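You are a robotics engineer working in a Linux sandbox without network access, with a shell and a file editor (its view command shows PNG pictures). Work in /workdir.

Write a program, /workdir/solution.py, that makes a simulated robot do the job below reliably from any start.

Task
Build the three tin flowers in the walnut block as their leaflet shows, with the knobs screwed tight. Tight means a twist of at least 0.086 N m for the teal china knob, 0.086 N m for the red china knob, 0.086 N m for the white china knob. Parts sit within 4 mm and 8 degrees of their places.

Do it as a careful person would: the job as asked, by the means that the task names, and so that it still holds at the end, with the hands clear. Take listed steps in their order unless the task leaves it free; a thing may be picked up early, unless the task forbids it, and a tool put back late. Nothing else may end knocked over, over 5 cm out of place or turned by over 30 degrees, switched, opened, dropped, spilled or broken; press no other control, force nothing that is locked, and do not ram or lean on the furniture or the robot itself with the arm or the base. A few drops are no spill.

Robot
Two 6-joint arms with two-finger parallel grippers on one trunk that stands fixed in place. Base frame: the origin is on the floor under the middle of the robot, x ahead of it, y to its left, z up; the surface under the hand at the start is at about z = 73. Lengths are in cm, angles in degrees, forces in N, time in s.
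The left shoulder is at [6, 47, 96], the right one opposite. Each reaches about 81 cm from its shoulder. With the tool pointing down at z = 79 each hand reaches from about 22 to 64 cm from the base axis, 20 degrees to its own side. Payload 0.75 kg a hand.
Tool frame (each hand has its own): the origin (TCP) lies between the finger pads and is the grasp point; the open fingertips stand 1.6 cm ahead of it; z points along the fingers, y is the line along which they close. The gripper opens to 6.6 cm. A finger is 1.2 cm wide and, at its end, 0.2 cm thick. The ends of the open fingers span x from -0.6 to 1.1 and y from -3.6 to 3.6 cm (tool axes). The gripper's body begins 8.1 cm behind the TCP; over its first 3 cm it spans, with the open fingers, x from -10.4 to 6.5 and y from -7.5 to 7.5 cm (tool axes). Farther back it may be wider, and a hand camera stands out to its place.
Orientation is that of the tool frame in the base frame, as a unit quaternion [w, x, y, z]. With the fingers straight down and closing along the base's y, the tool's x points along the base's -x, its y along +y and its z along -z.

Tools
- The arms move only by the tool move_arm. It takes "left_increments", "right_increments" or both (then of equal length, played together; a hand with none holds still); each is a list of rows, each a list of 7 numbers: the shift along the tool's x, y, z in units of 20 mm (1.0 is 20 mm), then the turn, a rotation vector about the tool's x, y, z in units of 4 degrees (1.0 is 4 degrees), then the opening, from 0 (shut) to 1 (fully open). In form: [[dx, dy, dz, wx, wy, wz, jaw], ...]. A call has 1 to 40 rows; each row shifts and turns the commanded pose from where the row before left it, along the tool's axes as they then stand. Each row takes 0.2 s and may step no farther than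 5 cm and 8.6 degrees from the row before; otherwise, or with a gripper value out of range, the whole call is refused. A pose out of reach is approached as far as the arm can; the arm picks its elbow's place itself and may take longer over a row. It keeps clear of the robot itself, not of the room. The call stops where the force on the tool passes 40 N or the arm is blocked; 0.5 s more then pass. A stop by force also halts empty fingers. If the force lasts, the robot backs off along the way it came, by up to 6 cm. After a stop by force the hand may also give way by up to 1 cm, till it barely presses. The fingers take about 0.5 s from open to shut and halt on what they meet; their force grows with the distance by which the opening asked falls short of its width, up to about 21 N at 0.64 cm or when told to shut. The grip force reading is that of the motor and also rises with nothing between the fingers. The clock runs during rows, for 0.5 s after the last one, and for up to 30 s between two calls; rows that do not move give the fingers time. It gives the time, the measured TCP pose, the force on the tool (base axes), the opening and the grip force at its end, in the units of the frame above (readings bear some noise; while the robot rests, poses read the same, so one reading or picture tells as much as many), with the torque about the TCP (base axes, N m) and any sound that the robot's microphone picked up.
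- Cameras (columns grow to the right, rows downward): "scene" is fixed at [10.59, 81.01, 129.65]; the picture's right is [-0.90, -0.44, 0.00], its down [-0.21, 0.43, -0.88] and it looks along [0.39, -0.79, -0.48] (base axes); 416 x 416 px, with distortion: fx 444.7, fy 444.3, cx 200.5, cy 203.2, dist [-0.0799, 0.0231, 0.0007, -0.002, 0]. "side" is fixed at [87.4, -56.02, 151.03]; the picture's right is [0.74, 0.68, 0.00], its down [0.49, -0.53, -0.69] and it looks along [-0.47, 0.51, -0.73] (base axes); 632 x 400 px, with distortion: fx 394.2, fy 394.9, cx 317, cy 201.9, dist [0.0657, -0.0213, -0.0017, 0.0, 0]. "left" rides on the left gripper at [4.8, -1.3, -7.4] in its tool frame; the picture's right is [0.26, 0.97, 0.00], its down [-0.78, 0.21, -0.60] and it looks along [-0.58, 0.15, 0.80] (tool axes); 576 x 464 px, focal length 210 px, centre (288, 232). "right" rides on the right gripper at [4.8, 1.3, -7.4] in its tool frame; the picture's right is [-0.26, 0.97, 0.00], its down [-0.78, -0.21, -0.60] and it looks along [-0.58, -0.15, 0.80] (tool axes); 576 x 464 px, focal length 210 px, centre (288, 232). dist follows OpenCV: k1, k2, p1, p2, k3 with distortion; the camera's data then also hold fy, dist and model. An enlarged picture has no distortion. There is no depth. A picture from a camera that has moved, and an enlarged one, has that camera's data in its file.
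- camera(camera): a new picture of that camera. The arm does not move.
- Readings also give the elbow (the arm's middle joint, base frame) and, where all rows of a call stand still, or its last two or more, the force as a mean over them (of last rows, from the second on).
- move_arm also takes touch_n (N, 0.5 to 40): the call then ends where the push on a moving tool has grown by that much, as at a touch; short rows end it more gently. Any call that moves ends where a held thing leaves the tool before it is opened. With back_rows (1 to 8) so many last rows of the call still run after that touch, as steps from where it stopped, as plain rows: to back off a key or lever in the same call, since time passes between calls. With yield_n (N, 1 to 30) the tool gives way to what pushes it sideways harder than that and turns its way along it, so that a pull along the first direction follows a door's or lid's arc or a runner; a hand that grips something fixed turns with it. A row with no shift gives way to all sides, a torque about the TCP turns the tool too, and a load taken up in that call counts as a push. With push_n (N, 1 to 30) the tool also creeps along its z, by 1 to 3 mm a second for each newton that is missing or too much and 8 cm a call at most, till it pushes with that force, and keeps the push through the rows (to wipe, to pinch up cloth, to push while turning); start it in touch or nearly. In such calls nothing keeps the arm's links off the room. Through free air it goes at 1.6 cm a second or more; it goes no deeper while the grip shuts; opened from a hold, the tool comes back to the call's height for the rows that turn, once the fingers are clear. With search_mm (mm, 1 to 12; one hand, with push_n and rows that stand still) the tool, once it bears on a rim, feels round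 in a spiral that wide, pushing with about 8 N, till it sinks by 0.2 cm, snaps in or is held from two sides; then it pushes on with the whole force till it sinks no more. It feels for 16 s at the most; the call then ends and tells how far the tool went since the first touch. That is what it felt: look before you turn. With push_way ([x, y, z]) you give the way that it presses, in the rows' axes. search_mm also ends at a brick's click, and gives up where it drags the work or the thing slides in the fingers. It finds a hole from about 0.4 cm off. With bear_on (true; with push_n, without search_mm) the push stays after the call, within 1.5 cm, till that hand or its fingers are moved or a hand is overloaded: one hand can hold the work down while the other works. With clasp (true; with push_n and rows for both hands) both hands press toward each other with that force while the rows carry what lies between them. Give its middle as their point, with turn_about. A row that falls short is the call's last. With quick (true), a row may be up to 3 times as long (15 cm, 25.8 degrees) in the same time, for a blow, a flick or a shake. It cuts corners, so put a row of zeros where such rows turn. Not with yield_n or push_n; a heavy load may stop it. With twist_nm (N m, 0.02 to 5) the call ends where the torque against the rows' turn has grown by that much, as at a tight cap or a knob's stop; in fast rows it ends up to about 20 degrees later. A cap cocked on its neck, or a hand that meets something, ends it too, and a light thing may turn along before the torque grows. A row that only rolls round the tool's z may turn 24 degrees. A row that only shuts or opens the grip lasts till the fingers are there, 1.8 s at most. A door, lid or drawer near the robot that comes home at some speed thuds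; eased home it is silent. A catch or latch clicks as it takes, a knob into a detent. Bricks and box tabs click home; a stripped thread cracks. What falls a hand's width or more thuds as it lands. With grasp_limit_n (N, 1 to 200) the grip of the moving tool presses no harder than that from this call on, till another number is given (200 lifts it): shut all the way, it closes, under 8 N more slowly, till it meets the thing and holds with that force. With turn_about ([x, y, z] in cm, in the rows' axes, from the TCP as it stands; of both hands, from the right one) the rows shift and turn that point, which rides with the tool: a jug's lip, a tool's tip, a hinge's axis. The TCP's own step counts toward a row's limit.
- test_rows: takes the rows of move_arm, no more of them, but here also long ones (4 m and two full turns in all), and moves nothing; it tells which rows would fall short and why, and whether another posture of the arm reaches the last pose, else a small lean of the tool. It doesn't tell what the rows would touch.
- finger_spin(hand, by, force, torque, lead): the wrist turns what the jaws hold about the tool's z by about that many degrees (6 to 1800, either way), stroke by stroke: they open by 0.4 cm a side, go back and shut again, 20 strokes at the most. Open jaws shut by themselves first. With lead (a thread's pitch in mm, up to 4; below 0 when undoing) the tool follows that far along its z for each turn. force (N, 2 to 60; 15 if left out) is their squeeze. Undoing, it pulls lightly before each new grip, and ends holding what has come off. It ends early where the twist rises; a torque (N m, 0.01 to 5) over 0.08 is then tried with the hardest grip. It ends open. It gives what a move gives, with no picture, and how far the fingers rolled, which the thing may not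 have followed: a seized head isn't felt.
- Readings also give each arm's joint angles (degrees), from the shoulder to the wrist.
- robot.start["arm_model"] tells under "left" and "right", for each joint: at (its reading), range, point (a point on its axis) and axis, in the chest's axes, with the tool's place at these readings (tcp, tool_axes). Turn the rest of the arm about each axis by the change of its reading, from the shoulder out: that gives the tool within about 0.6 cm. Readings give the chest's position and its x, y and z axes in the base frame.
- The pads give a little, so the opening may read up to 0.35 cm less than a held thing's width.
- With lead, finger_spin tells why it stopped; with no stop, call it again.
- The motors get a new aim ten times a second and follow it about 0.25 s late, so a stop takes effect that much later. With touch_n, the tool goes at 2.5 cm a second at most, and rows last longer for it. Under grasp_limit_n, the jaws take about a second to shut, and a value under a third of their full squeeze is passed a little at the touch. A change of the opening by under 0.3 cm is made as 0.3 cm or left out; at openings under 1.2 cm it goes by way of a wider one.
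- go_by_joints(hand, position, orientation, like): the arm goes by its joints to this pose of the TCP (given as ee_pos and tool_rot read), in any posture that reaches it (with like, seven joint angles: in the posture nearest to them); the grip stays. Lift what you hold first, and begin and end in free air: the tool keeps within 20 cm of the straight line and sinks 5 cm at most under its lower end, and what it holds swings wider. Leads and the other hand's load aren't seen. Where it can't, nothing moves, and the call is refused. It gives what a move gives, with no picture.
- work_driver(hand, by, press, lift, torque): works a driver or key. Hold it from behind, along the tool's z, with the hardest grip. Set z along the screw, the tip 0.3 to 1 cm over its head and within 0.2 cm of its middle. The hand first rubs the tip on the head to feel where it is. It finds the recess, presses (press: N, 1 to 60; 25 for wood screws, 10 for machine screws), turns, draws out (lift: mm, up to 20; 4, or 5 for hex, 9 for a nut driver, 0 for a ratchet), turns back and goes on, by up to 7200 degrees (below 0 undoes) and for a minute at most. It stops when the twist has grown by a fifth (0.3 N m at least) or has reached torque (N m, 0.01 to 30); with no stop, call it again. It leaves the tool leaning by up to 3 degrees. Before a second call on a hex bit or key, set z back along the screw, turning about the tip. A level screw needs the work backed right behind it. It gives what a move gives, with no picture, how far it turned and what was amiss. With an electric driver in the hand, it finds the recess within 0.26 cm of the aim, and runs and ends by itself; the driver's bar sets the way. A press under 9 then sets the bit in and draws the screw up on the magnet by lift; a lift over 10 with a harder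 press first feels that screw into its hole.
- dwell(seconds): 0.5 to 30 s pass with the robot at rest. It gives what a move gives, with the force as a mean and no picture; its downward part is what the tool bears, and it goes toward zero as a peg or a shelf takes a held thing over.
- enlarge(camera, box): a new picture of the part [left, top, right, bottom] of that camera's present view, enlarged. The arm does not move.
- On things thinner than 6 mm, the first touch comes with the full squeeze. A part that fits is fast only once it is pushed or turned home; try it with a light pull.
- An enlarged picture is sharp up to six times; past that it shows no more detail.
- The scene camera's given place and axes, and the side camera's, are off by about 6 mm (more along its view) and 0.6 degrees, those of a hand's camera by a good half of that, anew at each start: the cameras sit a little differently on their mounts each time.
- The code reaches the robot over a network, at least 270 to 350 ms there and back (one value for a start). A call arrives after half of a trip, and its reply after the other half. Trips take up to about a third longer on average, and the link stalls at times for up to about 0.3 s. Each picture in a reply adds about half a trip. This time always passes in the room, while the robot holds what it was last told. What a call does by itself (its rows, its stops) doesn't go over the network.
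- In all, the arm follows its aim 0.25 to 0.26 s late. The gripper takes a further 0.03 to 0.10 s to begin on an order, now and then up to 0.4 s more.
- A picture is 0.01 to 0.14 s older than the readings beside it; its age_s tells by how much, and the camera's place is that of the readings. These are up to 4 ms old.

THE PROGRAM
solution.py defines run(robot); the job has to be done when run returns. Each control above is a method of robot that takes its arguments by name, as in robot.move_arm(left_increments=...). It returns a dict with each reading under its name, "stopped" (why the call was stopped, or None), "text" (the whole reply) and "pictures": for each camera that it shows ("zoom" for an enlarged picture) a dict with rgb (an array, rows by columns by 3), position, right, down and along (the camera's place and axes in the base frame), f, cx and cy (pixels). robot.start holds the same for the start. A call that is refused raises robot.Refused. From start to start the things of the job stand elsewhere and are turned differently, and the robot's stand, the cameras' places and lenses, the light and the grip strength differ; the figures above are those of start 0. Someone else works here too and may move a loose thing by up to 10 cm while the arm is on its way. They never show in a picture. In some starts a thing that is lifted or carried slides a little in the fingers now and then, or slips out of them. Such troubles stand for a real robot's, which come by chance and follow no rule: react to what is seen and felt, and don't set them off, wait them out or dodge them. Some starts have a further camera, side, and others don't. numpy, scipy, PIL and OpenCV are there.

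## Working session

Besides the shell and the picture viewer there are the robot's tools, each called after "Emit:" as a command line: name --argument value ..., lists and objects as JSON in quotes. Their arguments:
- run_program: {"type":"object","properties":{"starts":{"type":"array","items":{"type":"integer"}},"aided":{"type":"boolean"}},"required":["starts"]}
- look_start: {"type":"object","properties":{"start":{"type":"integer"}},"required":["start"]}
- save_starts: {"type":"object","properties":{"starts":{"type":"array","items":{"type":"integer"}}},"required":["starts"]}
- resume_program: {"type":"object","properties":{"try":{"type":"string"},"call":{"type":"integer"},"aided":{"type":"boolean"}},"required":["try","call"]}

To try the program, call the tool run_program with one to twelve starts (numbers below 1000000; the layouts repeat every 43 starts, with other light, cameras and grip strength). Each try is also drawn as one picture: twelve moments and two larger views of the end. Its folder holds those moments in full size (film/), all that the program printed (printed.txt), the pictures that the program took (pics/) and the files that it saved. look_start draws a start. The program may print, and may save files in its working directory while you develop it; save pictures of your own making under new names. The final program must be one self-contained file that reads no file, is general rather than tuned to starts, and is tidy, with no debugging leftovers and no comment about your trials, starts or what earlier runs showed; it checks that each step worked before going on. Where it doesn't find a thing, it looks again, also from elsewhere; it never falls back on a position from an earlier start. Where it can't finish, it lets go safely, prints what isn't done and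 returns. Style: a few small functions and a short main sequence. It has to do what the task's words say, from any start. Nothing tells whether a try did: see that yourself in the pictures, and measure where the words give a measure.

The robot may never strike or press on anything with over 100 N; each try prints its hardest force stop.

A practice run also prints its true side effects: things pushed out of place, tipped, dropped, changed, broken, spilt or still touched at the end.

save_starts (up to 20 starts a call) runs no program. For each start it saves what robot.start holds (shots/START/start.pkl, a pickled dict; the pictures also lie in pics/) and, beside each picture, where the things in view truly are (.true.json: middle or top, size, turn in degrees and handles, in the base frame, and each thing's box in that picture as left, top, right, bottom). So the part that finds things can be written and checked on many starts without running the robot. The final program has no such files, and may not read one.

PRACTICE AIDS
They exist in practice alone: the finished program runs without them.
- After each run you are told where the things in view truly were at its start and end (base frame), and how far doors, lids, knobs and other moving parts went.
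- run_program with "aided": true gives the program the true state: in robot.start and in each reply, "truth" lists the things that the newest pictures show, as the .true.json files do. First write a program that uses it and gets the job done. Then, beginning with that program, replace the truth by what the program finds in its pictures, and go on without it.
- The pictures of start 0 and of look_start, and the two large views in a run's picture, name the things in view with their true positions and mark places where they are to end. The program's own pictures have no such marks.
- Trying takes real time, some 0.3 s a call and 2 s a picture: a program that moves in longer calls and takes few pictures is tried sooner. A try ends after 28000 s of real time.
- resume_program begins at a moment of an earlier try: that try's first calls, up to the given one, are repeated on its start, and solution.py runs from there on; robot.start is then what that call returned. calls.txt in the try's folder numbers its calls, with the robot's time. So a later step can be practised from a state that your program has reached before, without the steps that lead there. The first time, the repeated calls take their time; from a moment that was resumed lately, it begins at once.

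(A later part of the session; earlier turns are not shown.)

```bash
cd /workdir; sed -n '/^\[1[4-9][0-9]\]/p;/^\[3[0-9][0-9]\]/p' runs/035_start155/log.txt | cut -c1-170 | head -50; echo ...; awk -F'[][]' '$2>=810 && $2<=1400' runs/035_start155/log.txt | cut -c1-200 | head -60
```

```text
[140]    seen 0.78 d[-0.01 -0.07  0.  ] r[-0. -0.  0.]  #1
[143]    at [-0.01  0.04 -0.11] 
[145]    width 1.78 
[147]    held middle flower's spindle 0.85 d[0.  0.1 0.1] r[-0.4 -0.4  0.4]  #2
[147] set down middle flower's spindle [-9.  25.2  0. ] 0.00 0.00 
[151] drag right 0 11 (1 1 0) 
[154]    base block 0.80 d[ 0.    0.01 -0.01] r[-0.   0.   0.2]  #3
[159]    pinch 5.90 [ 0.17  0.17 -0.11] 
[160]    dragged d[ 0.71 -0.03 -0.08] r[ 1.1 -1.2  0.5] 5.92 0.11 
[161]    dragged d[ 0.97 -0.02 -0.03] r[ 1.6 -1.1  0.4] 5.92 0.16 
[164]    base block 0.76 d[-0.36 -0.31 -0.  ] r[-0.   0.   3.6]  #4
[164] drag left 1 11 (0 0 1) 
[167]    base block 0.84 d[ 0.05 -0.14 -0.  ] r[ 0.  -0.  -0.4]  #5
[174]    pinch 5.90 [-0.08 -0.24 -0.33] 
[175]    dragged d[ 0.33 -0.3  -0.33] r[-0.8  0.1  1.2] 5.90 0.00 
[176]    dragged d[ 0.44 -0.33 -0.27] r[-0.5 -0.2  1.5] 5.90 0.05 
[177]    dragged d[ 0.46 -0.26 -0.26] r[-0.7 -0.1  1.4] 5.92 0.06 
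[180]    base block 0.75 d[ 0.26  0.38 -0.01] r[0.  0.  1.5]  #6
[180] TROUBLE no arm gets there without touching something ((left [-43.77  62.71  34.33 -47.32  83.36  87.39] 6.60)) 
[318] surveyed block [-3.1  1.5 -0. ] -35.80 missing () tilted ((white knob 74)) 
[324] examine white knob True 0.03 d[-0.3   1.05 -0.99] r[ 72.2  23.  -38.2]  #7 #8 #9
[324] drag left 0 10 (0 0 0) 
[327]    base block 0.12 d[ 0.87 -0.67 -0.  ] r[ 0.  -0.   0.1]  #10
[327] TROUBLE the block is not where it should be ((left [-46.54  62.11  33.55 -36.36  81.85  80.81] 6.60)) 
...
[811]    held tall flower's pinion 0.83 d[0.06 0.08 0.03] r[ 0.2  0.3 -0.5]  #83
[811]    seat 2.38 release 0.00 heading 138.33 
[813]    held tall flower's pinion 0.78 d[0.1  0.13 0.04] r[-0.1 -0.2  0.3]  #84
[813]    base tall stem 0.82 d[ 0.   -0.02 -0.  ] r[0. 0. 0.]  #85
[819]    above [0.13 0.06 0.53] 
[820]    engage [ 0.   -0.09 -0.7 ] (-6.30 -7.20 -4.20) 1.47 
[821]    home [ 0.06 -0.11  0.17] (-2.50 -2.90 -2.00) 1.47 [ 53.7   35.63  68.52   8.46  74.67 -84.79] 
[824]    sits tall flower's pinion 0.86 (0.10 0.03)  #86
[824] == checkpoint tall flower's pinion cpu 214 t 1553.6 
[824] fetch white knob ((left True inf) (right True 0.00)) (5.18 0.00) 
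[824] pick white knob right [ -5.1 -44.5  -1.2] tilt 0.00 lean 0.00 az 75 
[826]    seen 0.45 d[-0.01 -0.15  0.  ] r[-0.  -0.   1.6]  #87
[826] TROUBLE the white knob is not where it was ((right [ -12.45   17.6   124.02    0.8    38.09 -106.89] 3.78)) 
[946] surveyed block [-9.66  6.57 -0.  ] -88.47 missing () tilted () 
[946] fetch white knob ((left True inf) (right True 0.00)) (5.19 0.00) 
[946] pick white knob right [ -5.11 -44.49  -1.19] tilt 0.05 lean 0.00 az 165 
[948]    seen 0.75 d[ 0.03  0.02 -0.  ] r[-0.   0.  -1.7]  #88
[954]    at [ 0.1  -0.07  0.11] 
[956]    width 2.51 
[958]    held white knob 0.68 d[0.06 0.01 0.02] r[-0.2  0.2 -0.8]  #89
[958]    seat 0.00 release 0.00 heading -57.80 
[960]    held white knob 0.77 d[ 0.57 -0.92  0.56] r[16.8 56.1 -0.8]  #90
[960]    base short stem 0.83 d[-0.03  0.02 -0.  ] r[ 0. -0.  0.]  #91
[960] TROUBLE no arm gets there without touching something ((right [ 47.45  23.4   89.56   1.2   66.83 106.47] 2.51)) 
[961] set down white knob [ -3.  -44.4  -1.2] -90.00 11.55 
[1082] surveyed block [-9.64  6.54  0.  ] -88.40 missing () tilted ((white knob 91)) 
[1088] examine white knob True 0.05 d[-0.63  1.07 -1.32] r[-51.7 -79.6 -50.9]  #92 #93 #94
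[1088] fetch white knob ((left True inf) (right True 0.00)) (5.20 0.00) 
[1088] pick white knob right [ -2.99 -43.93  -1.2 ] tilt 0.05 lean 0.00 az 285 
[1090]    seen 0.42 d[ 0.11 -0.22  0.  ] r[-0.  -0.  -1.5]  #95
[1090] TROUBLE the white knob is not where it was ((right [-11.13  20.37 118.41   1.12  40.75 -56.49] 3.81)) 
[1207] surveyed block [-9.67  6.61 -0.  ] -88.45 missing () tilted () 
[1207] fetch white knob ((left True inf) (right True 0.00)) (4.82 0.00) 
[1207] pick white knob right [ -3.03 -43.92  -1.21] tilt 0.01 lean 0.00 az 345 
[1209]    seen 0.53 d[0.05 0.04 0.  ] r[-0.   0.   5.8]  #96
[1214]    at [0.02 0.05 0.1 ] 
[1216]    width 2.13 
[1218]    held white knob 0.43 d[-0.07 -0.02  0.03] r[-0.1 -0.1  0.3]  #97
[1218] TROUBLE the white knob does not lie in the hand as it should ((right [-11.73  21.32 119.89   1.44  38.09 135.1 ] 2.13)) 
[1219] set down white knob [ -3.  -44.4  -1.2] 0.00 0.00 
[1342] surveyed block [-9.67  6.56  0.  ] -88.42 missing () tilted ((white knob 89)) 
[1348] examine white knob True 90.05 d[0.05 0.01 0.06] r[ 0.6  0.9 34.5]  #98 #99 #100
[1348] fetch white knob ((left True inf) (right True 8.49) (right False inf) (right False 10.52)) (5.17 0.00) 
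[1348] pick white knob right [ -1.84 -44.38   0.12] tilt 90.05 lean -52.50 az 120 
[1350]    seen 0.84 d[-0.01  0.03 -0.01] r[ 0.1 -0.3 -0.2]  #101
[1356]    at [ 0.2  -0.22  0.22] 
[1358]    width 2.49 
[1360]    held white knob 0.72 d[0.01 0.21 0.04] r[-0.   0.5  0.2]  #102
[1360]    seat 2.24 release 0.00 heading -88.16 
[1362]    held white knob 0.80 d[ 0.01 -0.07 -0.11] r[0.1 0.7 0.4]  #103
[1362]    base short stem 0.73 d[-0.01  0.17  0.  ] r[-0. -0.  0.]  #104
[1366]    above [-0.04  0.02  0.49] 
[1367]    engage [ 0.04  0.13 -0.33] (2.70 1.00 0.80) 2.49 
[1368]    home [0.01 0.07 0.15] (-1.70 0.80 -1.40) 2.49 [ 33.01  23.03 121.55  90.51  42.55  48.13] 
[1371]    sits white knob 0.91 (0.10 0)  #105
[1371] stroke white knob right 120 [52.5] (inf 3.10) 
[1373]    sits white knob 0.85 (-0.03 0)  #106
[1377]    turn 0 0 52.30 0.07 2.51 [ 0.06 -0.03  0.03] 
[1380]    turn 1 0 52.04 0.07 2.49 [0.12 0.02 0.07] 
[1383]    turn 2 0 52.33 0.11 2.46 [0.06 0.01 0.09] 
```

```bash
cd /workdir; for s in 86 107; do n=$(grep -n TROUBLE runs/035_start$s/log.txt | head -1 | cut -d: -f1); sed -n "$((n-7)),$((n+8))p" runs/035_start$s/log.txt | cut -c1-170; echo; done; for r in runs/035*; do echo -n "${r#runs/035_start} "; grep -E "  turn |stroke" $r/log.txt | awk '/stroke/{printf " | %s %s ",$5,$7} / turn /&&$4>0{printf "(%s:%s %s)",$3,$5,$6}'; echo; done
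```

```text
[538]    sits middle flower's pinion 0.87 (0.11 0.28)  #88
[538] == checkpoint middle flower's pinion cpu 145 t 1152.8 
[538] fetch tall flower's pinion ((left True inf) (right True 4.78) (right False 12.76) (right False 7.56)) (1.79 1.46) 
[538] pick tall flower's pinion right [ 15.82 -13.34   0.02] tilt 0.03 lean 15.00 az 270 
[540]    seen 0.82 d[-0.03  0.01  0.  ] r[ 0.  -0.  -0.1]  #89
[546]    at [-0.28 -0.02 -0.38] 
[548]    width 2.53 
[548] TROUBLE the fingers did not close on the part as they should ((right [32.84 61.17 47.9  -1.98 54.48 15.03] 2.53)) 
[660] surveyed block [-9.56 -2.83  0.01] -88.60 missing () tilted () 
[660] fetch tall flower's pinion ((left True inf) (right True 5.83) (right False 12.82) (right False 8.25)) (1.79 1.46) 
[660] pick tall flower's pinion right [ 15.73 -13.42   0.01] tilt 0.03 lean -15.00 az 45 
[662]    seen 0.86 d[0.01 0.03 0.01] r[-0.  -0.   0.1]  #90
[666]    at [-0.02  0.    0.05] 
[668]    width 1.45 
[670]    held tall flower's pinion 0.84 d[-0.   -0.08 -0.02] r[ 0.  0. -0.]  #91
[670]    seat 2.03 release 0.00 heading -27.47 

[519] fetch short flower's pinion ((left True inf) (right True 2.96) (right False 19.57) (right False 5.86)) (5.20 1.59) 
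[519] fetch middle flower's pinion ((left True inf) (right True 2.96) (right False 19.57) (right False 5.86)) (5.20 1.59) 
[519] fetch tall flower's pinion ((left True inf) (right True 2.96) (right False 19.57) (right False 5.86)) (5.20 1.59) 
[519] pick short flower's pinion right [-10.55 -40.38  -1.19] tilt 0.06 lean 7.50 az 60 
[522]    seen 0.79 d[-0.03 -0.04  0.01] r[ 0.  -0.  -0.1]  #77
[526]    at [ 0.05 -0.01 -0.1 ] 
[528]    width 0.00 
[528] TROUBLE the fingers did not close on the part as they should ((right [ 17.97  21.4  132.56 -11.59  30.55 138.92] 0.00)) 
[649] surveyed block [-9.77 -2.86 -0.  ] -88.92 missing () tilted () 
[649] fetch short flower's pinion ((left True inf) (right True 2.96) (right False 21.63) (right False 5.85)) (5.27 1.59) 
[649] fetch middle flower's pinion ((left True inf) (right True 3.24) (right False 21.70) (right False 6.13)) (5.27 1.59) 
[649] fetch tall flower's pinion ((left True inf) (right True 2.96) (right False 21.63) (right False 5.85)) (5.27 1.59) 
[649] pick short flower's pinion right [ -3.15 -30.09   0.02] tilt 0.02 lean 7.50 az 300 
[651]    seen 0.80 d[-0.02 -0.04  0.  ] r[ 0.  -0.  -0.1]  #78
[655]    at [-0.03  0.02 -0.07] 
[657]    width 1.45 

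100  | right [60.] (37:11.89 -0.08)(38:9.71 -0.12) | right [60.]  | left [150.] (14:95.05 -0.07)(15:14.62 -0.07) | right [150.] (14:94.06 -0.06)(15:5.20 -0.06) | right [150.] 
104  | right [60.] (37:21.50 -0.01)(38:5.93 -0.02) | left [150.] (14:96.89 -0.05)(15:5.86 -0.03) | right [150.] (14:105.42 -0.07)(15:7.39 -0.06)
107  | right [60.] (37:13.16 -0.05)(38:12.00 -0.06) | right [60.]  | left [150.] (14:102.27 -0.03)(15:7.15 0.02) | right [150.] (14:100.25 0.00)(15:6.15 -0.06) | right [150.] 
108  | right [60.] (37:16.15 0.00)(38:4.82 -0.02) | left [150.] (14:109.30 -0.04)(15:6.14 -0.02) | left [150.]  | right [150.] (14:101.30 -0.05)(15:5.68 -0.02)
110  | right [60.] (36:48.58 -0.12)(37:13.39 0.00) | right [60.]  | right [60.]  | left [150.] (14:94.92 -0.06)(15:5.11 -0.03) | left [150.]  | right [150.] (14:101.35 -0.01)(15:5.87 -0.02) | right [150.] 
155  | right [52.5] (42:25.42 -0.04)(43:18.34 -0.03) | left [150.] (14:115.89 -0.08)(15:6.65 0.04) | right [150.] (14:100.47 -0.03)(15:5.29 -0.10)
86  | right [60.] (37:23.09 0.00)(38:9.22 -0.09) | left [150.] (14:103.38 0.03)(15:11.92 -0.01) | right [150.] (14:102.65 -0.02)(15:8.81 -0.04) | right [150.]  | right [150.] 
90  | right [52.5] (42:29.20 -0.07)(43:8.42 -0.08) | right [52.5]  | left [150.] (14:99.87 -0.08)(15:12.19 -0.06) | right [150.] (14:107.36 -0.02)(15:6.13 -0.01)
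92  | right [60.] (37:16.22 -0.04)(38:13.34 0.09) | right [60.]  | left [150.] (14:97.58 -0.02)(15:5.65 -0.03) | right [150.] (14:95.38 -0.02)(15:9.04 0.04)
94  | right [60.] (37:16.55 0.03)(38:3.82 0.02) | left [150.] (14:108.82 0.00)(15:4.71 -0.01) | right [150.] (14:102.67 -0.01)(15:7.19 0.02)
95  | right [60.] (37:27.29 0.00)(38:10.78 -0.01) | right [60.]  | left [150.] (14:102.30 -0.02)(15:8.40 -0.04) | left [150.]  | right [150.] (14:102.76 0.02)(15:15.41 -0.02)
98  | right [60.] (37:16.64 0.02)(38:3.98 0.00) | left [150.] (14:98.75 -0.04)(15:8.83 -0.04) | right [150.] (14:102.15 -0.03)(15:6.12 0.02)
```

```bash
cd /workdir; ls; cat build.sh; wc -l src/*.py; cat exp/m1.py; cat exp/dbg.py
```

```text
__pycache__
build.sh
exp
lib0.py
mont.py
pics
runs
shots
solution.py
src
src_ctx3
start0
tmp
vis0.py
#!/bin/sh
# build.sh [extra...]  -> solution.py
cat src/[a-y]_*.py "$@" > solution.py
   93 src/a_base.py
  132 src/b_arm.py
  174 src/c_shapes.py
  125 src/d_view.py
   80 src/e_calib.py
   73 src/f_fit.py
  186 src/g_find.py
  176 src/h_plan.py
  219 src/i_survey.py
  418 src/k_skills.py
   79 src/l_screw.py
   72 src/m_main.py
 1827 total
_run,_persist=run,persist
STOP=None
def persist(job,step,*a):
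    _persist(job,step,*a);name=a[0].name if a else step.__name__.split('_')[-1];checkpoint(job,name)
    if name==STOP: raise Trouble('test ends')
def run(robot):
    DBG['budget']=1700
    try: _run(Counting(robot))
    except Budget: print('out of budget')

import pickle,time,os
np.set_printoptions(precision=2,suppress=True,linewidth=200,legacy='1.25')
DBG=dict(n=0,calls=0,job=None)
def off(a,b):
    D=inverse(a)@b;return f'd{b[:3,3]-a[:3,3]} r{turn_of(D[:3,:3]).round(1)}'
def fmt(x):
    if isinstance(x,(float,np.floating)): return f'{x:.2f}'
    if isinstance(x,(list,tuple)): return '('+' '.join(map(fmt,x))+')'
    return str(x)
def note(*a,views=(),fits=(),survey_views=None,job=None):
    if survey_views:
        Pk(open(f"job{DBG['calls']:04d}.pkl",'wb')).dump(job);pickle.dump([dumpv(v) for v in survey_views],open(f"survey{DBG['calls']:04d}.pkl",'wb'))
        a+=('block',job.block.pose[:3,3],heading_of(job.block.pose[:3,0]),'missing',[p.name for p in job.parts if p.pose is None],'tilted',[(p.name,round(float(tilt_of(p.pose)))) for p in job.parts if p.pose is not None and tilt_of(p.pose)>5])
    tag=''
    for v in views:
        im=np.clip(v.rgb*1.15,0,255).astype('u1')
        for shape,pose in fits:
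            for x,y in v.project(apply(pose,shape.edges(apply(inverse(pose),v.pose[:3,3]))[0])):
                if abs(x)+abs(y)<9999: cv2.circle(im,(int(x*16),int(y*16)),14,(255,0,255),-1,cv2.LINE_AA,4)
        DBG['n']+=1;tag+=f" #{DBG['n']}";cv2.putText(im,f"{DBG['n']} "+' '.join(map(fmt,a[:3])).strip()[:40],(5,20),0,.6,(255,255,0),2);cv2.imwrite(f"v{DBG['n']:03d}.jpg",im[...,::-1])
        pickle.dump(dict(v=dumpv(v),fits=[(NAMES[s],p) for s,p in fits],pose=v.pose,tool=v.tool),open(f"v{DBG['n']:03d}.pkl",'wb'))
    print(f"[{DBG['calls']}]",*map(fmt,a),tag,file=open('log.txt','a'),flush=True)
NAMES={v:k for k,v in list(globals().items()) if isinstance(v,Shape)}
def dumpv(v): return dict({k:x for k,x in v.__dict__.items() if k in('joints','width','focal','centre','size','in_tool')},side=v.arm.side,png=cv2.imencode('.jpg',v.rgb,[1,97])[1])
class Budget(Exception): pass
class Counting:
    def __init__(s,r): s.r=r;s.start=r.start;s.Refused=r.Refused
    def __getattr__(s,n):
        def f(**k):
            DBG['calls']+=1
            if DBG['calls']>DBG.get('budget',1e9): raise Budget()
            r=getattr(s.r,n)(**k);DBG['t']=r.get('t',DBG.get('t'))
            if 'truth' in r and r.get('pictures'): pickle.dump((DBG['calls'],r['truth']),open('truth.pkl','ab'))
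            return r
        return f
class Pk(pickle.Pickler):
    def persistent_id(s,o):
        if isinstance(o,Shape): return NAMES.get(o)
        if isinstance(o,Counting): return 'robot'
        if isinstance(o,type) and o.__name__ in('Job','Part','Arm','View'): return o.__name__
    def reducer_override(s,o):
        if isinstance(o,(Job,Part,Arm,View)):
            d={k:x for k,x in o.__dict__.items() if k not in('paints','reply')}
            if isinstance(o,View): d={k:x for k,x in d.items() if k not in('rgb','fingers')}
            return object.__new__,(type(o),),d
        return NotImplemented
def checkpoint(job,tag=''):
    Pk(open(f"job{DBG['calls']:04d}.pkl",'wb')).dump(job);note('== checkpoint',tag,f"cpu {time.process_time():.0f} t {DBG.get('t')}")
def restore(robot,run,call):
    class U(pickle.Unpickler):
        def persistent_load(s,n): return robot if n=='robot' else globals()[n]
    job=U(open(f'/workdir/runs/{run}/job{call:04d}.pkl','rb')).load();DBG['calls']=call
    if robot:
        for a in job.arms: a.read(robot.start)
    for a in job.arms: a.__dict__.setdefault('mishaps',[])
    job.robot=robot
    for p in job.parts: p.__dict__.setdefault('done',p.mounted)
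    return job
```

```bash
cd /workdir; cat src/a_base.py src/b_arm.py
```

```text
from functools import cached_property, lru_cache
from operator import itemgetter

import cv2
import numpy as np
from scipy import ndimage
from scipy.spatial import cKDTree
from scipy.spatial.transform import Rotation

UP = np.array([0.0, 0.0, 1.0])


class Trouble(Exception):
    """A step did not work out."""


# ---------------------------------------------------------------- geometry (cm, degrees, 4 x 4 poses)

def turn(vector):
    """Rotation matrix of a rotation vector."""
    return cv2.Rodrigues(np.radians(np.asarray(vector, float)))[0]


def turn_of(matrix):
    return Rotation.from_matrix(matrix).as_rotvec(degrees=True)


def euler(axes, *angles):
    """Rotation matrices of turns about these axes, one after the other."""
    angles = np.stack(np.broadcast_arrays(*angles), -1)
    matrices = Rotation.from_euler(axes, angles.reshape(-1, len(axes)), degrees=True).as_matrix()
    return matrices.reshape(angles.shape[:-1] + (3, 3))


def yawed(angle):
    return euler("Z", angle)


def pointing(heading, lean=0.0):
    """Tool orientation: fingers down, then leant toward the heading, with the camera behind them."""
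    return euler("ZY", heading, 180 - np.asarray(lean))


def frame(position=(0, 0, 0), rotation=np.eye(3)):
    pose = np.zeros(np.broadcast_shapes(np.shape(position)[:-1], np.shape(rotation)[:-2]) + (4, 4))
    pose[..., :3, :3], pose[..., :3, 3], pose[..., 3, 3] = rotation, position, 1
    return pose


inverse = np.linalg.inv


def apply(pose, points):
    """Points given in a pose's frame (or, as a list, in each of many poses' frames), as seen from outside it."""
    moved = np.asarray(points) @ np.swapaxes(pose[..., :3, :3], -1, -2)
    return moved + (pose[..., None, :3, 3] if np.ndim(points) > 1 else pose[..., :3, 3])


def shifted(pose, shift):
    return frame(pose[..., :3, 3] + shift, pose[..., :3, :3])


def grid(*axes):
    return np.stack(np.meshgrid(*axes, indexing="ij"), -1)


def heading_of(vector):
    return np.degrees(np.arctan2(vector[..., 1], vector[..., 0]))


def tilt_of(pose):
    """Angle between a pose's z axis and the upward direction."""
    return np.degrees(np.arccos(np.clip(pose[..., 2, 2], -1, 1)))


def wrap(angle, period=360.0):
    return (angle + period / 2) % period - period / 2


def length(vector):
    return np.linalg.norm(vector, axis=-1)


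def unit(vector):
    return vector / (length(vector)[..., None] + 1e-12)


def between(start, end, step=3.0, angle=6.0):
    """Evenly spaced poses after start, up to end."""
    shift, twist = end[:3, 3] - start[:3, 3], turn_of(start[:3, :3].T @ end[:3, :3])
    count = int(max(length(shift) / step, length(twist) / angle)) + 1
    return np.array([frame(start[:3, 3] + shift * s, start[:3, :3] @ turn(twist * s))
                     for s in np.arange(1, count + 1) / count])


# ---------------------------------------------------------------- arms

class Arm:
    """An arm's kinematics, the errors of its readings, and moves that allow for sag and friction."""

    FRICTION = np.array([0.14, 1.05, 0.42, 0.13, 0.17, 0.13])  # how far a joint trails its aim
    LIMITS = np.array([[-150, -95, 35, -120, 18, -168], [150, 67, 160, 120, 121, 168]])
    STRETCHED = 48  # under this elbow angle, the joints' friction alone can read as a force that stops the arm
    TOOL = turn([0, 90, 0])

    def __init__(self, robot, side):
        self.robot, self.side, self.sign = robot, side, 1 if side == "left" else -1
        model = robot.start["arm_model"][side]
        points = np.array([model["point"][k] for k in (1, 3, 5)] + [model["tcp"]]) + robot.start["chest position"]
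        links = np.diff(points, axis=0)
        self.shoulder, (self.upper, self.fore, self.hand) = points[0], length(links)
        self.crank = model["at"][3] - np.degrees(np.arccos(unit(links[0]) @ unit(links[1])))
        self.offsets, self.base, self.mount = np.zeros(6), np.eye(4), np.eye(4)  # found by calibration
        self.jaw, self.parked, self.mishaps = 1.0, False, []  # mishaps: tool poses at which a step went wrong
        self.part, self.load = None, None  # what it holds, and that part's pose in the tool frame
        self.read(robot.start)
        self.aim = self.joints + self.sag(self.joints)

    def elbow(self, joints):
        waist, upper = np.radians(joints[..., 0]), np.radians(joints[..., 1] + self.crank)
        way = np.stack([np.cos(waist) * np.sin(upper), np.sin(waist) * np.sin(upper), np.cos(upper)], -1)
        return self.shoulder + self.upper * way

    @staticmethod
    def forearm(joints):
        return euler("ZY", joints[..., 0], joints[..., 1] + joints[..., 2] - 90)

    def forward(self, joints):
        forearm = self.forearm(joints)
        tool = forearm @ euler("XYX", *np.moveaxis(joints, -1, 0)[3:]) @ self.TOOL
        return frame(self.elbow(joints) + self.fore * forearm[..., 0] + self.hand * tool[..., 2], tool)

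    def backward(self, pose):
        wrist = pose[..., :3, 3] - self.hand * pose[..., :3, 2] - self.shoulder
        cosine = (length(wrist) ** 2 - self.upper ** 2 - self.fore ** 2) / (2 * self.upper * self.fore)
        bend = np.arccos(np.clip(cosine, -1, 1))
        upper = (np.arctan2(length(wrist[..., :2]), wrist[..., 2])
                 - np.arctan2(self.fore * np.sin(bend), self.upper + self.fore * np.cos(bend)))
        joints = np.stack([heading_of(wrist), np.degrees(upper) - self.crank, np.degrees(bend) + self.crank], -1)
        hand = np.swapaxes(self.forearm(joints), -1, -2) @ pose[..., :3, :3] @ self.TOOL.T
        wrist = (np.arctan2(hand[..., 1, 0], -hand[..., 2, 0]), np.arccos(np.clip(hand[..., 0, 0], -1, 1)),
                 np.arctan2(hand[..., 0, 1], hand[..., 0, 2]))
        return np.concatenate([joints, np.degrees(np.stack(wrist, -1))], -1)

    def tool(self, joints):
        """The tool's true pose at these joint readings."""
        return self.base @ self.forward(joints + self.offsets)

    def solve(self, pose):
        """The joint readings at which the tool truly has this pose."""
        return self.backward(inverse(self.base) @ pose) - self.offsets

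    def slack(self, joints):
        """Degrees left to the nearest joint limit."""
        return np.minimum(joints - self.LIMITS[0], self.LIMITS[1] - joints).min(-1)

    def sag(self, joints):
        reach = length(self.forward(joints)[..., :2, 3] - self.shoulder[:2])
        return np.multiply.outer(reach - 5, [0, -0.035, 0, 0, 0, 0]) + [0, 0, -0.3, 0, 0, 0]

    def read(self, reply):
        self.reply = reply
        rotation = Rotation.from_quat(np.roll(reply[self.side + "_tool_rot"], -1)).as_matrix()
        self.joints = self.backward(frame(reply[self.side + "_ee_pos"], rotation))
        self.width = reply[self.side + "_grip_width"]

    @property
    def pose(self):
        return self.tool(self.joints)

    def sweep(self, start, end):
        """Joint readings evenly spaced after start, up to end."""
        poses = self.forward(np.linspace(start, end, 9))
        turns = turn_of(np.swapaxes(poses[:-1, :3, :3], 1, 2) @ poses[1:, :3, :3])
        count = int(8 * max(length(np.diff(poses[:, :3, 3], axis=0)).max() / 3.5, length(turns).max() / 7)) + 1
        return np.linspace(start, end, count + 1)[1:]

    def send(self, aims, retries=4, **options):
        """Command these joint aims, as steps of the tool from the last aim."""
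        rows, last = [], self.forward(self.aim)
        for target in self.forward(np.array(aims)):
            for pose in between(last, target, 4.9, 8.4):
                step, last = inverse(last) @ pose, pose
                rows.append([*step[:3, 3] / 2, *turn_of(step[:3, :3]) / 4, self.jaw])
        self.aim = np.array(aims[-1])
        for first in range(0, len(rows), 40):
            batch = np.array(rows[first:first + 40]).tolist()
            self.read(self.robot.move_arm(**{self.side + "_increments": batch}, **options))
            if self.reply["stopped"]:
                self.aim = self.joints + self.sag(self.joints)
                if "twist_nm" in options and "torque grew" in self.reply["stopped"]:
                    return
                if retries and self.joints[2] < self.STRETCHED and "force" in self.reply["stopped"]:
                    return self.send(aims[length(aims - self.aim).argmin():], retries - 1, **options)
                raise Trouble(self.reply["stopped"])

    def follow(self, path, free=True):
        """Go through these joint readings, each joint aimed ahead by its friction. Free: it is to touch nothing."""
        way, last, aims = np.zeros(6), self.joints.copy(), []
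        for joints, sag in zip(path, self.sag(path)):
            moving = np.abs(joints - last) > 0.05
            way[moving], last[moving] = np.sign(joints - last)[moving], joints[moving]
            aims.append(joints + sag + way * self.FRICTION)
        self.send(aims + [aims[-1]] * 2 + [aims[-1] - way * self.FRICTION])
        if free:
            miss = path[-1] - self.joints
            self.aim -= miss - np.clip(miss, -0.3, 0.3) * np.where(way, 0.6, 1)

    def line(self, pose, step=3.0, free=True):
        self.follow(self.solve(between(self.pose, pose, step)), free)

    def settle(self, pose, point=(0, 0, 0), within=0.06, tries=4):
        """Correct until a point that rides with the tool lies within so much of its place, sideways."""
        for _ in range(tries):
            miss = apply(self.pose, point) - apply(pose, point)
            if length(miss[:2]) < within and abs(miss[2]) < 0.2:
                return
            self.line(pose)
        if length(apply(self.pose, point) - apply(pose, point)) > 0.8:
            raise Trouble("the hand does not get to its place")

    def grip(self, opening, *onward, **options):
        """Set the jaws to an opening, then go on to these joint aims, if any."""
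        self.jaw = float(np.clip(opening / 6.6, 0, 1))
        self.send([self.aim, self.aim, *onward], **options)
```

```bash
cd /workdir; cat src/c_shapes.py src/d_view.py src/e_calib.py
```

```text
# ---------------------------------------------------------------- what the things look like

MAT_LEVEL = 74.2  # over the floor; once the arms are calibrated, all places count from the middle of the mat's top
TABLE_Z = -1.2
MAT_SIDES = np.array([16.45, 37.0, 16.45, 37.0])  # from the mat's middle: ahead, left, back, right
TABLE_SIDES = np.array([60.6, 49.4, 21.4, 69.5])
TABLE_HUE = np.array([-0.205, -0.04])  # hues are counted from the mat's

# Paints: the direction (degrees) and distance of their hue from the mat's, and their log brightness against it.
PAINTS = dict(green=((188, 225), (0.31, 9), (-9, 9)), brass=((145, 172), (0.48, 9), (-9, 9)),
              copper=((112, 143), (0.58, 9), (-9, 9)), walnut=((108, 143), (0.25, 0.75), (-9, -0.3)),
              dark=((90, 178), (0.05, 0.35), (-9, -0.5)), silver=((112, 152), (0.1, 0.2), (-1, 9)),
              white=((112, 155), (0.1, 0.28), (-0.35, 9)), teal=((235, 275), (0.22, 9), (-9, 9)),
              red=((75, 112), (0.5, 9), (-9, 9)), any=((-1, 361), (-1, 9), (-9, 9)))
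GLARE = -0.11, 0.11, 0.4

UPRIGHT, TIPPED, LYING, UPTURNED = (0, 0), (8, 55), (65, 115), (180, 180)  # ranges of tilt

# Sections of the gripper in the tool frame: z, then from and to in x and in y (a finger's from its opening).
FINGER = np.array([(-8.5, -2.1, 2.1, 0.9, 2.5), (-6.2, -2.7, 2.6, 0.9, 2.5), (-5.3, -2.95, 2.9, 0.85, 2.55),
                   (-3.7, -2.35, 1.85, 0.62, 2.4), (1.67, -0.27, 0.8, -0.03, 0.13)])


def lathe(profile, angles=np.arange(0, 360, 15), waves=0.0):
    """Rings of a turned piece. A profile row holds radius, height and how deep the waves cut in."""
    radius, height, depth = np.array([(*row, 0)[:3] for row in profile], float).T[:, :, None]
    radius, angles = np.maximum(radius - depth * waves, 1e-3), np.radians(angles)
    return np.stack(np.broadcast_arrays(radius * np.cos(angles), radius * np.sin(angles), height), -1)


def slab(profile, middle=(0, 0, 0)):
    """Rings of a piece with square corners. A profile row holds half length, half width and height."""
    return np.array([[(x, y, z), (-x, y, z), (-x, -y, z), (x, -y, z)] for x, y, z in profile]) + middle


def box(x, y, bottom, top, middle=(0, 0, 0)):
    return slab([(1e-3, 1e-3, bottom), (x, y, bottom), (x, y, top), (1e-3, 1e-3, top)], middle)


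def share_out(sizes, each):
    """One sample for so much of the summed sizes: the item that it falls in, and how far along that."""
    ends = np.cumsum(sizes)
    marks = np.arange(each / 2, sizes.sum(), each)
    items = np.searchsorted(ends, marks)
    return items, ((ends[items] - marks) / sizes[items])[:, None]


def spread_out(points, count, spacing=1.0):
    """So many of these points, each as far as can be from those before."""
    chosen, distances = [], np.full(len(points), np.inf)
    for _ in range(count):
        chosen.append(points[distances.argmax()])
        distances = np.minimum(distances, length(points - chosen[-1]) / spacing)
    return np.array(chosen)


class Shape:
    """A solid made of stacks of rings, with points along its edges and over its skin."""

    def __init__(self, *pieces, spacing=0.07, grain=0.3, crease=0.85, rests=(UPRIGHT,), fold=12):
        self.rests, self.fold = rests, fold  # the tilts at which it lies still; its symmetry about z
        faces, normals, edges = [], [], []
        for rings in pieces:
            ahead = np.roll(rings, -1, 1)
            normal = unit(np.cross(ahead[1:] - rings[:-1], rings[1:] - ahead[:-1]))
            faces.append(np.stack([rings[:-1], ahead[:-1], ahead[1:], rings[1:]], 2).reshape(-1, 4, 3))
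            normals.append(normal.reshape(-1, 3))
            edges += [np.stack(group, 2).reshape(-1, 4, 3) for group in (
                (rings[1:-1], ahead[1:-1], normal[:-1], normal[1:]),
                (rings[:-1], rings[1:], normal, np.roll(normal, 1, 1)))]
        self.faces, self.normals, edges = (np.concatenate(group) for group in (faces, normals, edges))
        items, shares = share_out(length(edges[:, 1] - edges[:, 0]), spacing)
        start, end, self.sides = edges[items, 0], edges[items, 1], edges[items, 2:]
        self.points, self.tangents = start + shares * (end - start), unit(end - start)
        self.sharp = np.sum(self.sides[:, 0] * self.sides[:, 1], 1) < crease
        a, b, c, d = np.swapaxes(self.faces, 0, 1)
        items, u = share_out(length(np.cross(c - a, d - b)) / 2, grain ** 2)
        v = np.arange(len(u))[:, None] * 0.618 % 1
        self.skin = (a[items] * u + b[items] * (1 - u)) * v + (d[items] * u + c[items] * (1 - u)) * (1 - v)
        self.corners = spread_out(np.r_[self.faces[:, 0], self.skin], 130)
        self.height = self.faces[..., 2].max()
        self.middle = UP * self.height / 2
        self.radius = length(self.skin - self.middle).max()

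    def hides(self, eye, points):
        """Which of these points the solid hides from an eye."""
        depths = np.sum((self.faces[:, 0] - eye) * self.normals, 1)
        corners, normals, rays = self.faces[depths < 0] - eye, self.normals[depths < 0], points - eye
        walls = np.cross(corners, np.roll(corners, -1, 1))
        hidden = (rays - 0.12 * unit(rays)) @ normals.T < depths[depths < 0]
        for wall in np.swapaxes(walls, 0, 1):
            hidden &= rays @ wall.T <= 0
        return hidden.any(1)

    def edges(self, eye):
        """Points on the outline and on the creases that an eye sees, and the directions of these lines."""
        facing = np.sum(self.sides * (eye - self.points)[:, None], 2) > 0
        seen = np.flatnonzero((facing[:, 0] != facing[:, 1]) | (facing[:, 0] & self.sharp))
        seen = seen[~self.hides(eye, self.points[seen])]
        return self.points[seen], self.tangents[seen]


def make_finger(side):
    rings = np.array([[(x1, y1, z), (x0, y1, z), (x0, y0, z), (x1, y0, z)] for z, x0, x1, y0, y1 in FINGER])
    return Shape((rings * [1, side, 1])[:, ::side], grain=0.12)


def fingers_at(tool, width):
    return [(finger, tool @ frame([0, side * width / 2, 0])) for finger, side in zip(FINGERS, (1, -1))]


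def tube(profile, **waves):
    """A turned piece with a bore for the stem."""
    top = profile[-1][1]
    return lathe([(0.335, 0.07), (0.41, 0), *profile, (0.335, top), (0.335, 0.07)], **waves)


def make_sleeve():
    outline = np.array([(0.72, -0.2), (1.5, -0.75), (2.28, -0.68), (3.13, 0), (2.28, 0.68), (1.5, 0.75), (0.72, 0.2)])
    rings = [np.c_[(outline - [2, 0]) * size + [2, 0], np.full(7, side)]
             for size, side in ((1e-3, -1), (1, -1), (1, 1), (1e-3, 1))]
    leaf = np.array(rings) @ [[1, 0, 0.52], [0, 1, 0], [-0.04, 0, 0.075]] + [0, 0, 0.06]
    return Shape(tube([(0.8, 0), (0.8, 2.13), (0.72, 2.2)]), leaf, leaf * [-1, -1, 1], rests=(UPRIGHT, TIPPED, LYING, UPTURNED), fold=2)


def make_spindle(height):
    beads = [(0.895 - 0.055 * np.cos(z * 2 * np.pi / 1.6), z) for z in np.linspace(0.4, height - 0.4, round(height / 0.4) - 1)]
    return Shape(tube([(0.7, 0), (0.82, 0.14), *beads, (0.82, height - 0.14), (0.7, height)]), rests=(UPRIGHT, LYING))


def make_tin():
    angles = np.arange(0, 360, 5)
    profile = [(1.65, 0), (2.88, 1.3, 0.29), (2.78, 1.33, 0.29), (1.6, 0.2)]
    return Shape(tube(profile, angles=angles, waves=1 - np.abs(np.cos(np.radians(angles * 6)))), rests=(UPRIGHT, TIPPED, UPTURNED))


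def make_pinion():
    angles = np.add.outer(np.arange(0, 360, 30), [-9.6, -4, 4, 9.6]).ravel()
    profile = [(1.39, 0, 0.28), (1.39, 0.3, 0.28), (0.8, 0.3), (0.8, 1.12), (0.72, 1.2)]
    return Shape(tube(profile, angles=angles, waves=np.tile([1, 0, 0, 1], 12)), rests=(UPRIGHT, TIPPED, (115, 150), UPTURNED))


def make_knob():
    angles = np.arange(0, 360, 9)
    profile = [(0, 1.2), (0.335, 1.2), (0.335, 0), (0.7, 0), (0.7, 0.38), (1.22, 0.72, 0.08), (1.31, 1.0, 0.09),
               (1.31, 1.68, 0.09), (1.05, 2.0, 0.05), (0.4, 2.18), (0, 2.2)]
    return Shape(lathe(profile, angles, np.sin(np.radians(angles * 5)) ** 2), crease=0.55, rests=(UPRIGHT, TIPPED, LYING, UPTURNED), fold=10)


def make_stem(height):
    return Shape(box(0.59, 0.59, 0, 3.2), lathe([(0.295, 3.2), (0.295, height - 0.1), (0.2, height), (0, height)]),
                 rests=(UPRIGHT, LYING), fold=4)


def make_block():
    body = slab([(1e-3, 1e-3, 0), (11.2, 4.2, 0), (11.2, 4.2, 1.47), (10.8, 3.8, 1.58), (10.8, 3.8, 3.78),
                 (1e-3, 1e-3, 3.8)])
    holes = [slab([(0.72, 0.72, 3.8), (0.67, 0.67, 3.8), (0.63, 0.63, 3.6)], (x, 0, 0)) for x in (-7.2, 0, 7.2)]
    return Shape(body, *holes, grain=0.6, fold=2)


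BLOCK = make_block()
FINGERS = make_finger(1), make_finger(-1)
SLEEVE, TIN, PINION, KNOB = make_sleeve(), make_tin(), make_pinion(), make_knob()
SHORT_SPINDLE, LONG_SPINDLE = make_spindle(3.2), make_spindle(6.4)
SHORT_STEM, MIDDLE_STEM, TALL_STEM = make_stem(7.8), make_stem(11.05), make_stem(14.3)
FIXTURES = Shape(box(1.4, 8.5, 0, 1.6, (12, 24.5, 0)), *(box(1.6, 1.6, 0, 0.8, (3, y, 0)) for y in (20, 29)), grain=0.4)
LEAFLET = Shape(np.concatenate([slab([(1e-3, 1e-3, 0), (11, 21, 0)], (11, 0, 0)), slab([(0.2, 21, 26.5)], (15, 0, 0))]),
                grain=0.8)
MAT_RIM = Shape(slab([(*MAT_SIDES[:2], -0.6), (*MAT_SIDES[:2], 0)]))
GRIPPER = Shape(box(3.35, 7.6, -11, -8.1, (0.15, 0, 0)), box(3.75, 2.2, -14, -9.2, (-6.95, 0, 0)),
                box(1.5, 2.7, -9.5, -6.4, (5, 0, 0)), box(4, 4, -23, -11), grain=0.5)


# ---------------------------------------------------------------- pictures

def colour_of(rgb):
    """The hue, as log ratios of blue and of red to green (alike in light and shade), and the log brightness."""
    return np.log(np.maximum(rgb, 0) + 4) @ np.float32([[0, 1, 0], [-1, -1, 1], [1, 0, 0]])


def is_mat(colour):
    return (length(colour[..., :2]) < 0.07) & (colour[..., 2] > -1.1)


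def is_table(colour):
    return (length(colour[..., :2] - TABLE_HUE) < 0.09) & (colour[..., 2] > -1.2)


@lru_cache(8)
def tones_of(view):
    return cv2.GaussianBlur(np.log(view.rgb.astype(np.float32) + 25), (0, 0), 0.9)


def mat_colour(pictures):
    """The mat is the bluest large thing in sight; its colour gives a camera's cast and brightness."""
    rgb = np.concatenate([cv2.resize(picture, None, fx=0.25, fy=0.25, interpolation=cv2.INTER_AREA).reshape(-1, 3)
                          for picture in pictures]).astype(float)
    colours = colour_of(rgb[rgb.min(1) > 80])
    blueness = colours[:, 0] - colours[:, 1]
    centre = np.median(colours[blueness > np.percentile(blueness, 92)], 0)
    for _ in range(5):
        centre = np.median(colours[length((colours - centre)[:, :2]) < 0.04], 0)
    return centre.astype(np.float32)


class View:
    """A picture from a hand camera, with the state of the arm when it was taken."""

    def __init__(self, arm, picture):
        self.arm, self.joints, self.width, self.rgb = arm, arm.joints, arm.width, picture["rgb"]
        self.focal, self.centre = picture["f"], np.array([picture["cx"], picture["cy"]]) - 0.5
        self.size = np.array(self.rgb.shape[1::-1])
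        axes = Rotation.from_matrix(np.transpose([picture[name] for name in ("right", "down", "along")])).as_matrix()
        self.in_tool = inverse(arm.forward(arm.joints)) @ frame(picture["position"], axes)
        self.place()

    def place(self):
        """Work out the true poses with the arm's present calibration, and mask the fingers."""
        self.tool = self.arm.tool(self.joints)
        self.pose = self.tool @ self.in_tool @ self.arm.mount
        self.fingers = cv2.dilate(self.cover(fingers_at(self.tool, self.width)), np.ones((9, 9)))

    def project(self, points):
        local = (points - self.pose[:3, 3]) @ self.pose[:3, :3]
        return local[..., :2] / np.maximum(local[..., 2:], 0.5) * self.focal + self.centre

    def cover(self, solids):
        """Mask of the pixels that these solids cover."""
        mask = np.zeros(self.rgb.shape[:2], np.uint8)
        for shape, pose in solids:
            for corners in np.clip(self.project(apply(pose, shape.faces)), -3e4, 3e4):
                cv2.fillConvexPoly(mask, (corners * 16).astype(np.int32), 1, shift=4)
        return mask

    def takes_in(self, pixels):
        return np.all((pixels > 1) & (pixels < self.size - 2), -1)

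    def shows(self, pixels):
        return self.takes_in(pixels) & (sample(self.fingers, pixels, cv2.INTER_NEAREST) == 0)

    @cached_property
    def paints(self):
        """For each pixel one bit a paint that it may show, and a last bit for the bare mat or table."""
        colour = colour_of(cv2.GaussianBlur(self.rgb.astype(np.float32), (0, 0), 0.7)) - self.arm.cast
        colour[self.rgb.min(2) > 232] = GLARE
        polar = heading_of(colour) % 360, length(colour[..., :2]), colour[..., 2]
        masks = [np.all([(low < value) & (value < high) for value, (low, high) in zip(polar, ranges)], 0)
                 for ranges in PAINTS.values()]
        bare = [length(colour[..., :2] - TABLE_HUE * share) < 0.06 for share in (0, 0.35, 0.7, 1.05)]
        masks.append(np.any(bare, 0) & (colour[..., 2] > -0.9))
        return sum(mask.astype(np.uint16) << bit for bit, mask in enumerate(masks))

    def votes(self, paint):
        """A picture that is 1 for this paint, -1 for bare ground, a little under 0 for other things."""
        mine, bare = (self.paints >> bit & 1 > 0 for bit in (list(PAINTS).index(paint), len(PAINTS)))
        return np.where(bare, -1, np.where(mine, 1, -0.3)).astype(np.float32) * (self.fingers == 0)


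def snap(arm):
    arm.full = View(arm, arm.robot.camera(camera=arm.side)["pictures"][arm.side])
    return arm.full


def zoom(arm, points, margin=1.0):
    """An enlarged picture that takes in these points, but for any deep inside the hand, and so many cm around them."""
    whole, in_hand = arm.full, apply(inverse(arm.pose), points)
    local = apply(inverse(whole.in_tool @ arm.mount), in_hand[in_hand[:, 2] >= min(-1.5, np.median(in_hand[:, 2]))])
    depths = np.maximum(local[:, 2:], 2)
    low, high = (pick((local[:, :2] + shift) / depths, 0) * whole.focal + whole.centre
                 for pick, shift in ((np.min, -margin), (np.max, margin)))
    half = whole.size / 2 * np.clip(np.max((high - low) / whole.size), 1 / 6, 0.9)
    middle = np.clip((low + high) / 2, half, whole.size - half)
    box = [int(edge) for edge in np.r_[middle - half, middle + half].round()]
    return View(arm, arm.robot.enlarge(camera=arm.side, box=box)["pictures"]["zoom"])


def sample(image, pixels, how=cv2.INTER_LINEAR):
    if not pixels.size:
        return np.zeros(pixels.shape[:-1] + image.shape[2:], image.dtype)
    grid = np.clip(pixels, -9, 3e4).astype(np.float32).reshape(len(pixels), -1, 2)
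    values = cv2.remap(image, grid, None, how, borderMode=cv2.BORDER_REPLICATE)
    return values.reshape(pixels.shape[:-1] + image.shape[2:])


def refine(residuals, values, prior, spread, noise, rounds=3):
    """Robust least squares, with each value held near its prior by its spread."""
    values = np.array(values, float)
    for _ in range(rounds):
        errors = residuals(values) / noise
        slopes = np.array([(residuals(values + step) / noise - errors) * 1e3 for step in np.diag(spread) * 1e-3])
        start, change = (values - prior) / spread, np.zeros(len(values))
        for _ in range(4):
            weighted = slopes / (1 + (errors + change @ slopes) ** 2 / 4)
            change = -np.linalg.solve(weighted @ slopes.T + np.eye(len(values)), weighted @ errors + start)
        values += change * spread
    return values


# ---------------------------------------------------------------- calibration on the edges of mat and table

def borders(layout):
    """Points along the edges of the mat (first half) and of the table, and their outward directions."""
    ways = np.repeat([[1, 0, 0], [0, 1, 0], [-1, 0, 0], [0, -1, 0]], 50, axis=0)
    share = np.tile(np.linspace(0.01, 0.99, 50), 4)
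    points, outward = [], []
    for sides, height, yaw in ((MAT_SIDES, MAT_LEVEL, layout[2]), (layout[4:], MAT_LEVEL + TABLE_Z, layout[2] + layout[3])):
        out, before, after = (np.repeat(np.roll(sides, shift), 50) for shift in (0, 1, -1))
        along = share * (before + after) - before
        pose = frame([*layout[:2], height], yawed(yaw))
        points.append(apply(pose, ways * out[:, None] + np.cross(UP, ways) * along[:, None]))
        outward.append(ways @ pose[:3, :3].T)
    return np.concatenate(points), np.concatenate(outward)


def match_borders(view, layout, reach):
    """Search across the expected edges; gives the matched points' numbers, and the lines they are seen on."""
    points, ways = borders(layout)
    pixels = view.project(points)
    numbers = np.flatnonzero(view.shows(pixels) & ((points - view.pose[:3, 3]) @ view.pose[:3, 2] > 5)
                             & ((np.arange(len(points)) < len(points) / 2) | (reach < 12)))
    points, ways, pixels = points[numbers], ways[numbers], pixels[numbers]
    normals = unit(view.project(points + np.cross(UP, ways) * 0.01) - pixels)[:, ::-1] * [1, -1]
    normals *= np.sign(np.sum(normals * (view.project(points + ways * 0.01) - pixels), 1))[:, None]
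    steps = np.arange(-reach - 8, reach + 8.1, 0.5)
    lines = pixels[:, None] + normals[:, None] * steps[:, None]
    rgb = ndimage.gaussian_filter1d(sample(view.rgb.astype(np.float32), lines), 1.5, axis=1)
    colour, seen = colour_of(rgb) - view.arm.cast, view.shows(lines)
    mat, table = is_mat(colour) & seen, is_table(colour) & seen
    on_mat = (numbers < 200)[:, None]
    inner, outer = np.where(on_mat, mat, table), np.where(on_mat, table, seen & ~table & ~mat)
    fits = np.roll(inner, 5, 1) & np.roll(inner, 12, 1) & np.roll(outer, -15, 1) & (np.abs(steps) <= reach)
    change = np.gradient(rgb, axis=1)
    strength = np.where(on_mat, -change[..., 2], length(change))
    best, rows = (strength * fits).argmax(1).clip(1, len(steps) - 2), np.arange(len(numbers))
    before, peak, after = (strength[rows, best + shift] for shift in (-1, 0, 1))
    found = fits[rows, best] & (peak > 1.5) & (peak >= np.maximum(before, after))
    offsets = steps[best] + 0.25 * (before - after) / (before - 2 * peak + after - 1e-9)
    return numbers[found], normals[found], (np.sum(pixels * normals, 1) + offsets)[found]


def calibrate(arms, views):
    """Fit each arm's joint offsets, base and camera mount, and the mat's place, to the pictures; gives the mat's pose."""
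    per_arm = [1, 0.4, 0.5, 3, 3, 3] + [0.2] * 3 + [0.4] * 2 + [0.35] * 3 + [0.25] * 3
    prior = np.r_[np.zeros(34), 44, -2, 0, 0, TABLE_SIDES]
    spread = np.r_[per_arm, per_arm, 6, 8, 1.5, 1, 0.7, 0.7, 0.7, 0.7]

    def adopt(values):
        for arm, own in zip(arms, values[:34].reshape(2, 17)):
            arm.offsets, arm.mount = own[:6], frame(own[11:14], turn(own[14:]))
            arm.base = frame(arm.shoulder + own[6:9], turn([*own[9:11], 0])) @ frame(-arm.shoulder)
            mine = [view for view in views if view.arm is arm]
            for view, tool in zip(mine, arm.tool(np.array([view.joints for view in mine]))):
                view.pose = tool @ view.in_tool @ arm.mount

    def residuals(values):
        adopt(values)
        points = borders(values[34:])[0]
        return np.concatenate([np.sum(view.project(points[numbers]) * normals, 1) - places
                               for view, (numbers, normals, places) in zip(views, matches)])

    values = prior
    adopt(values)
    for reach in (70, 50, 30, 16, 10, 5, 3):
        matches = [match_borders(view, values[34:], reach) for view in views]
        values = refine(residuals, values, prior, spread, reach / 6, rounds=2)
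        errors = residuals(values)
        for view in views:
            view.place()
    if len(errors) < 300 or np.median(np.abs(errors)) > 0.6:
        raise Trouble("the hand cameras could not be calibrated on the mat")
    mat = frame([*values[34:36], MAT_LEVEL], yawed(values[36]))
    for arm in arms:
        arm.base = inverse(mat) @ arm.base
    for view in views:
        view.place()
    return mat
```

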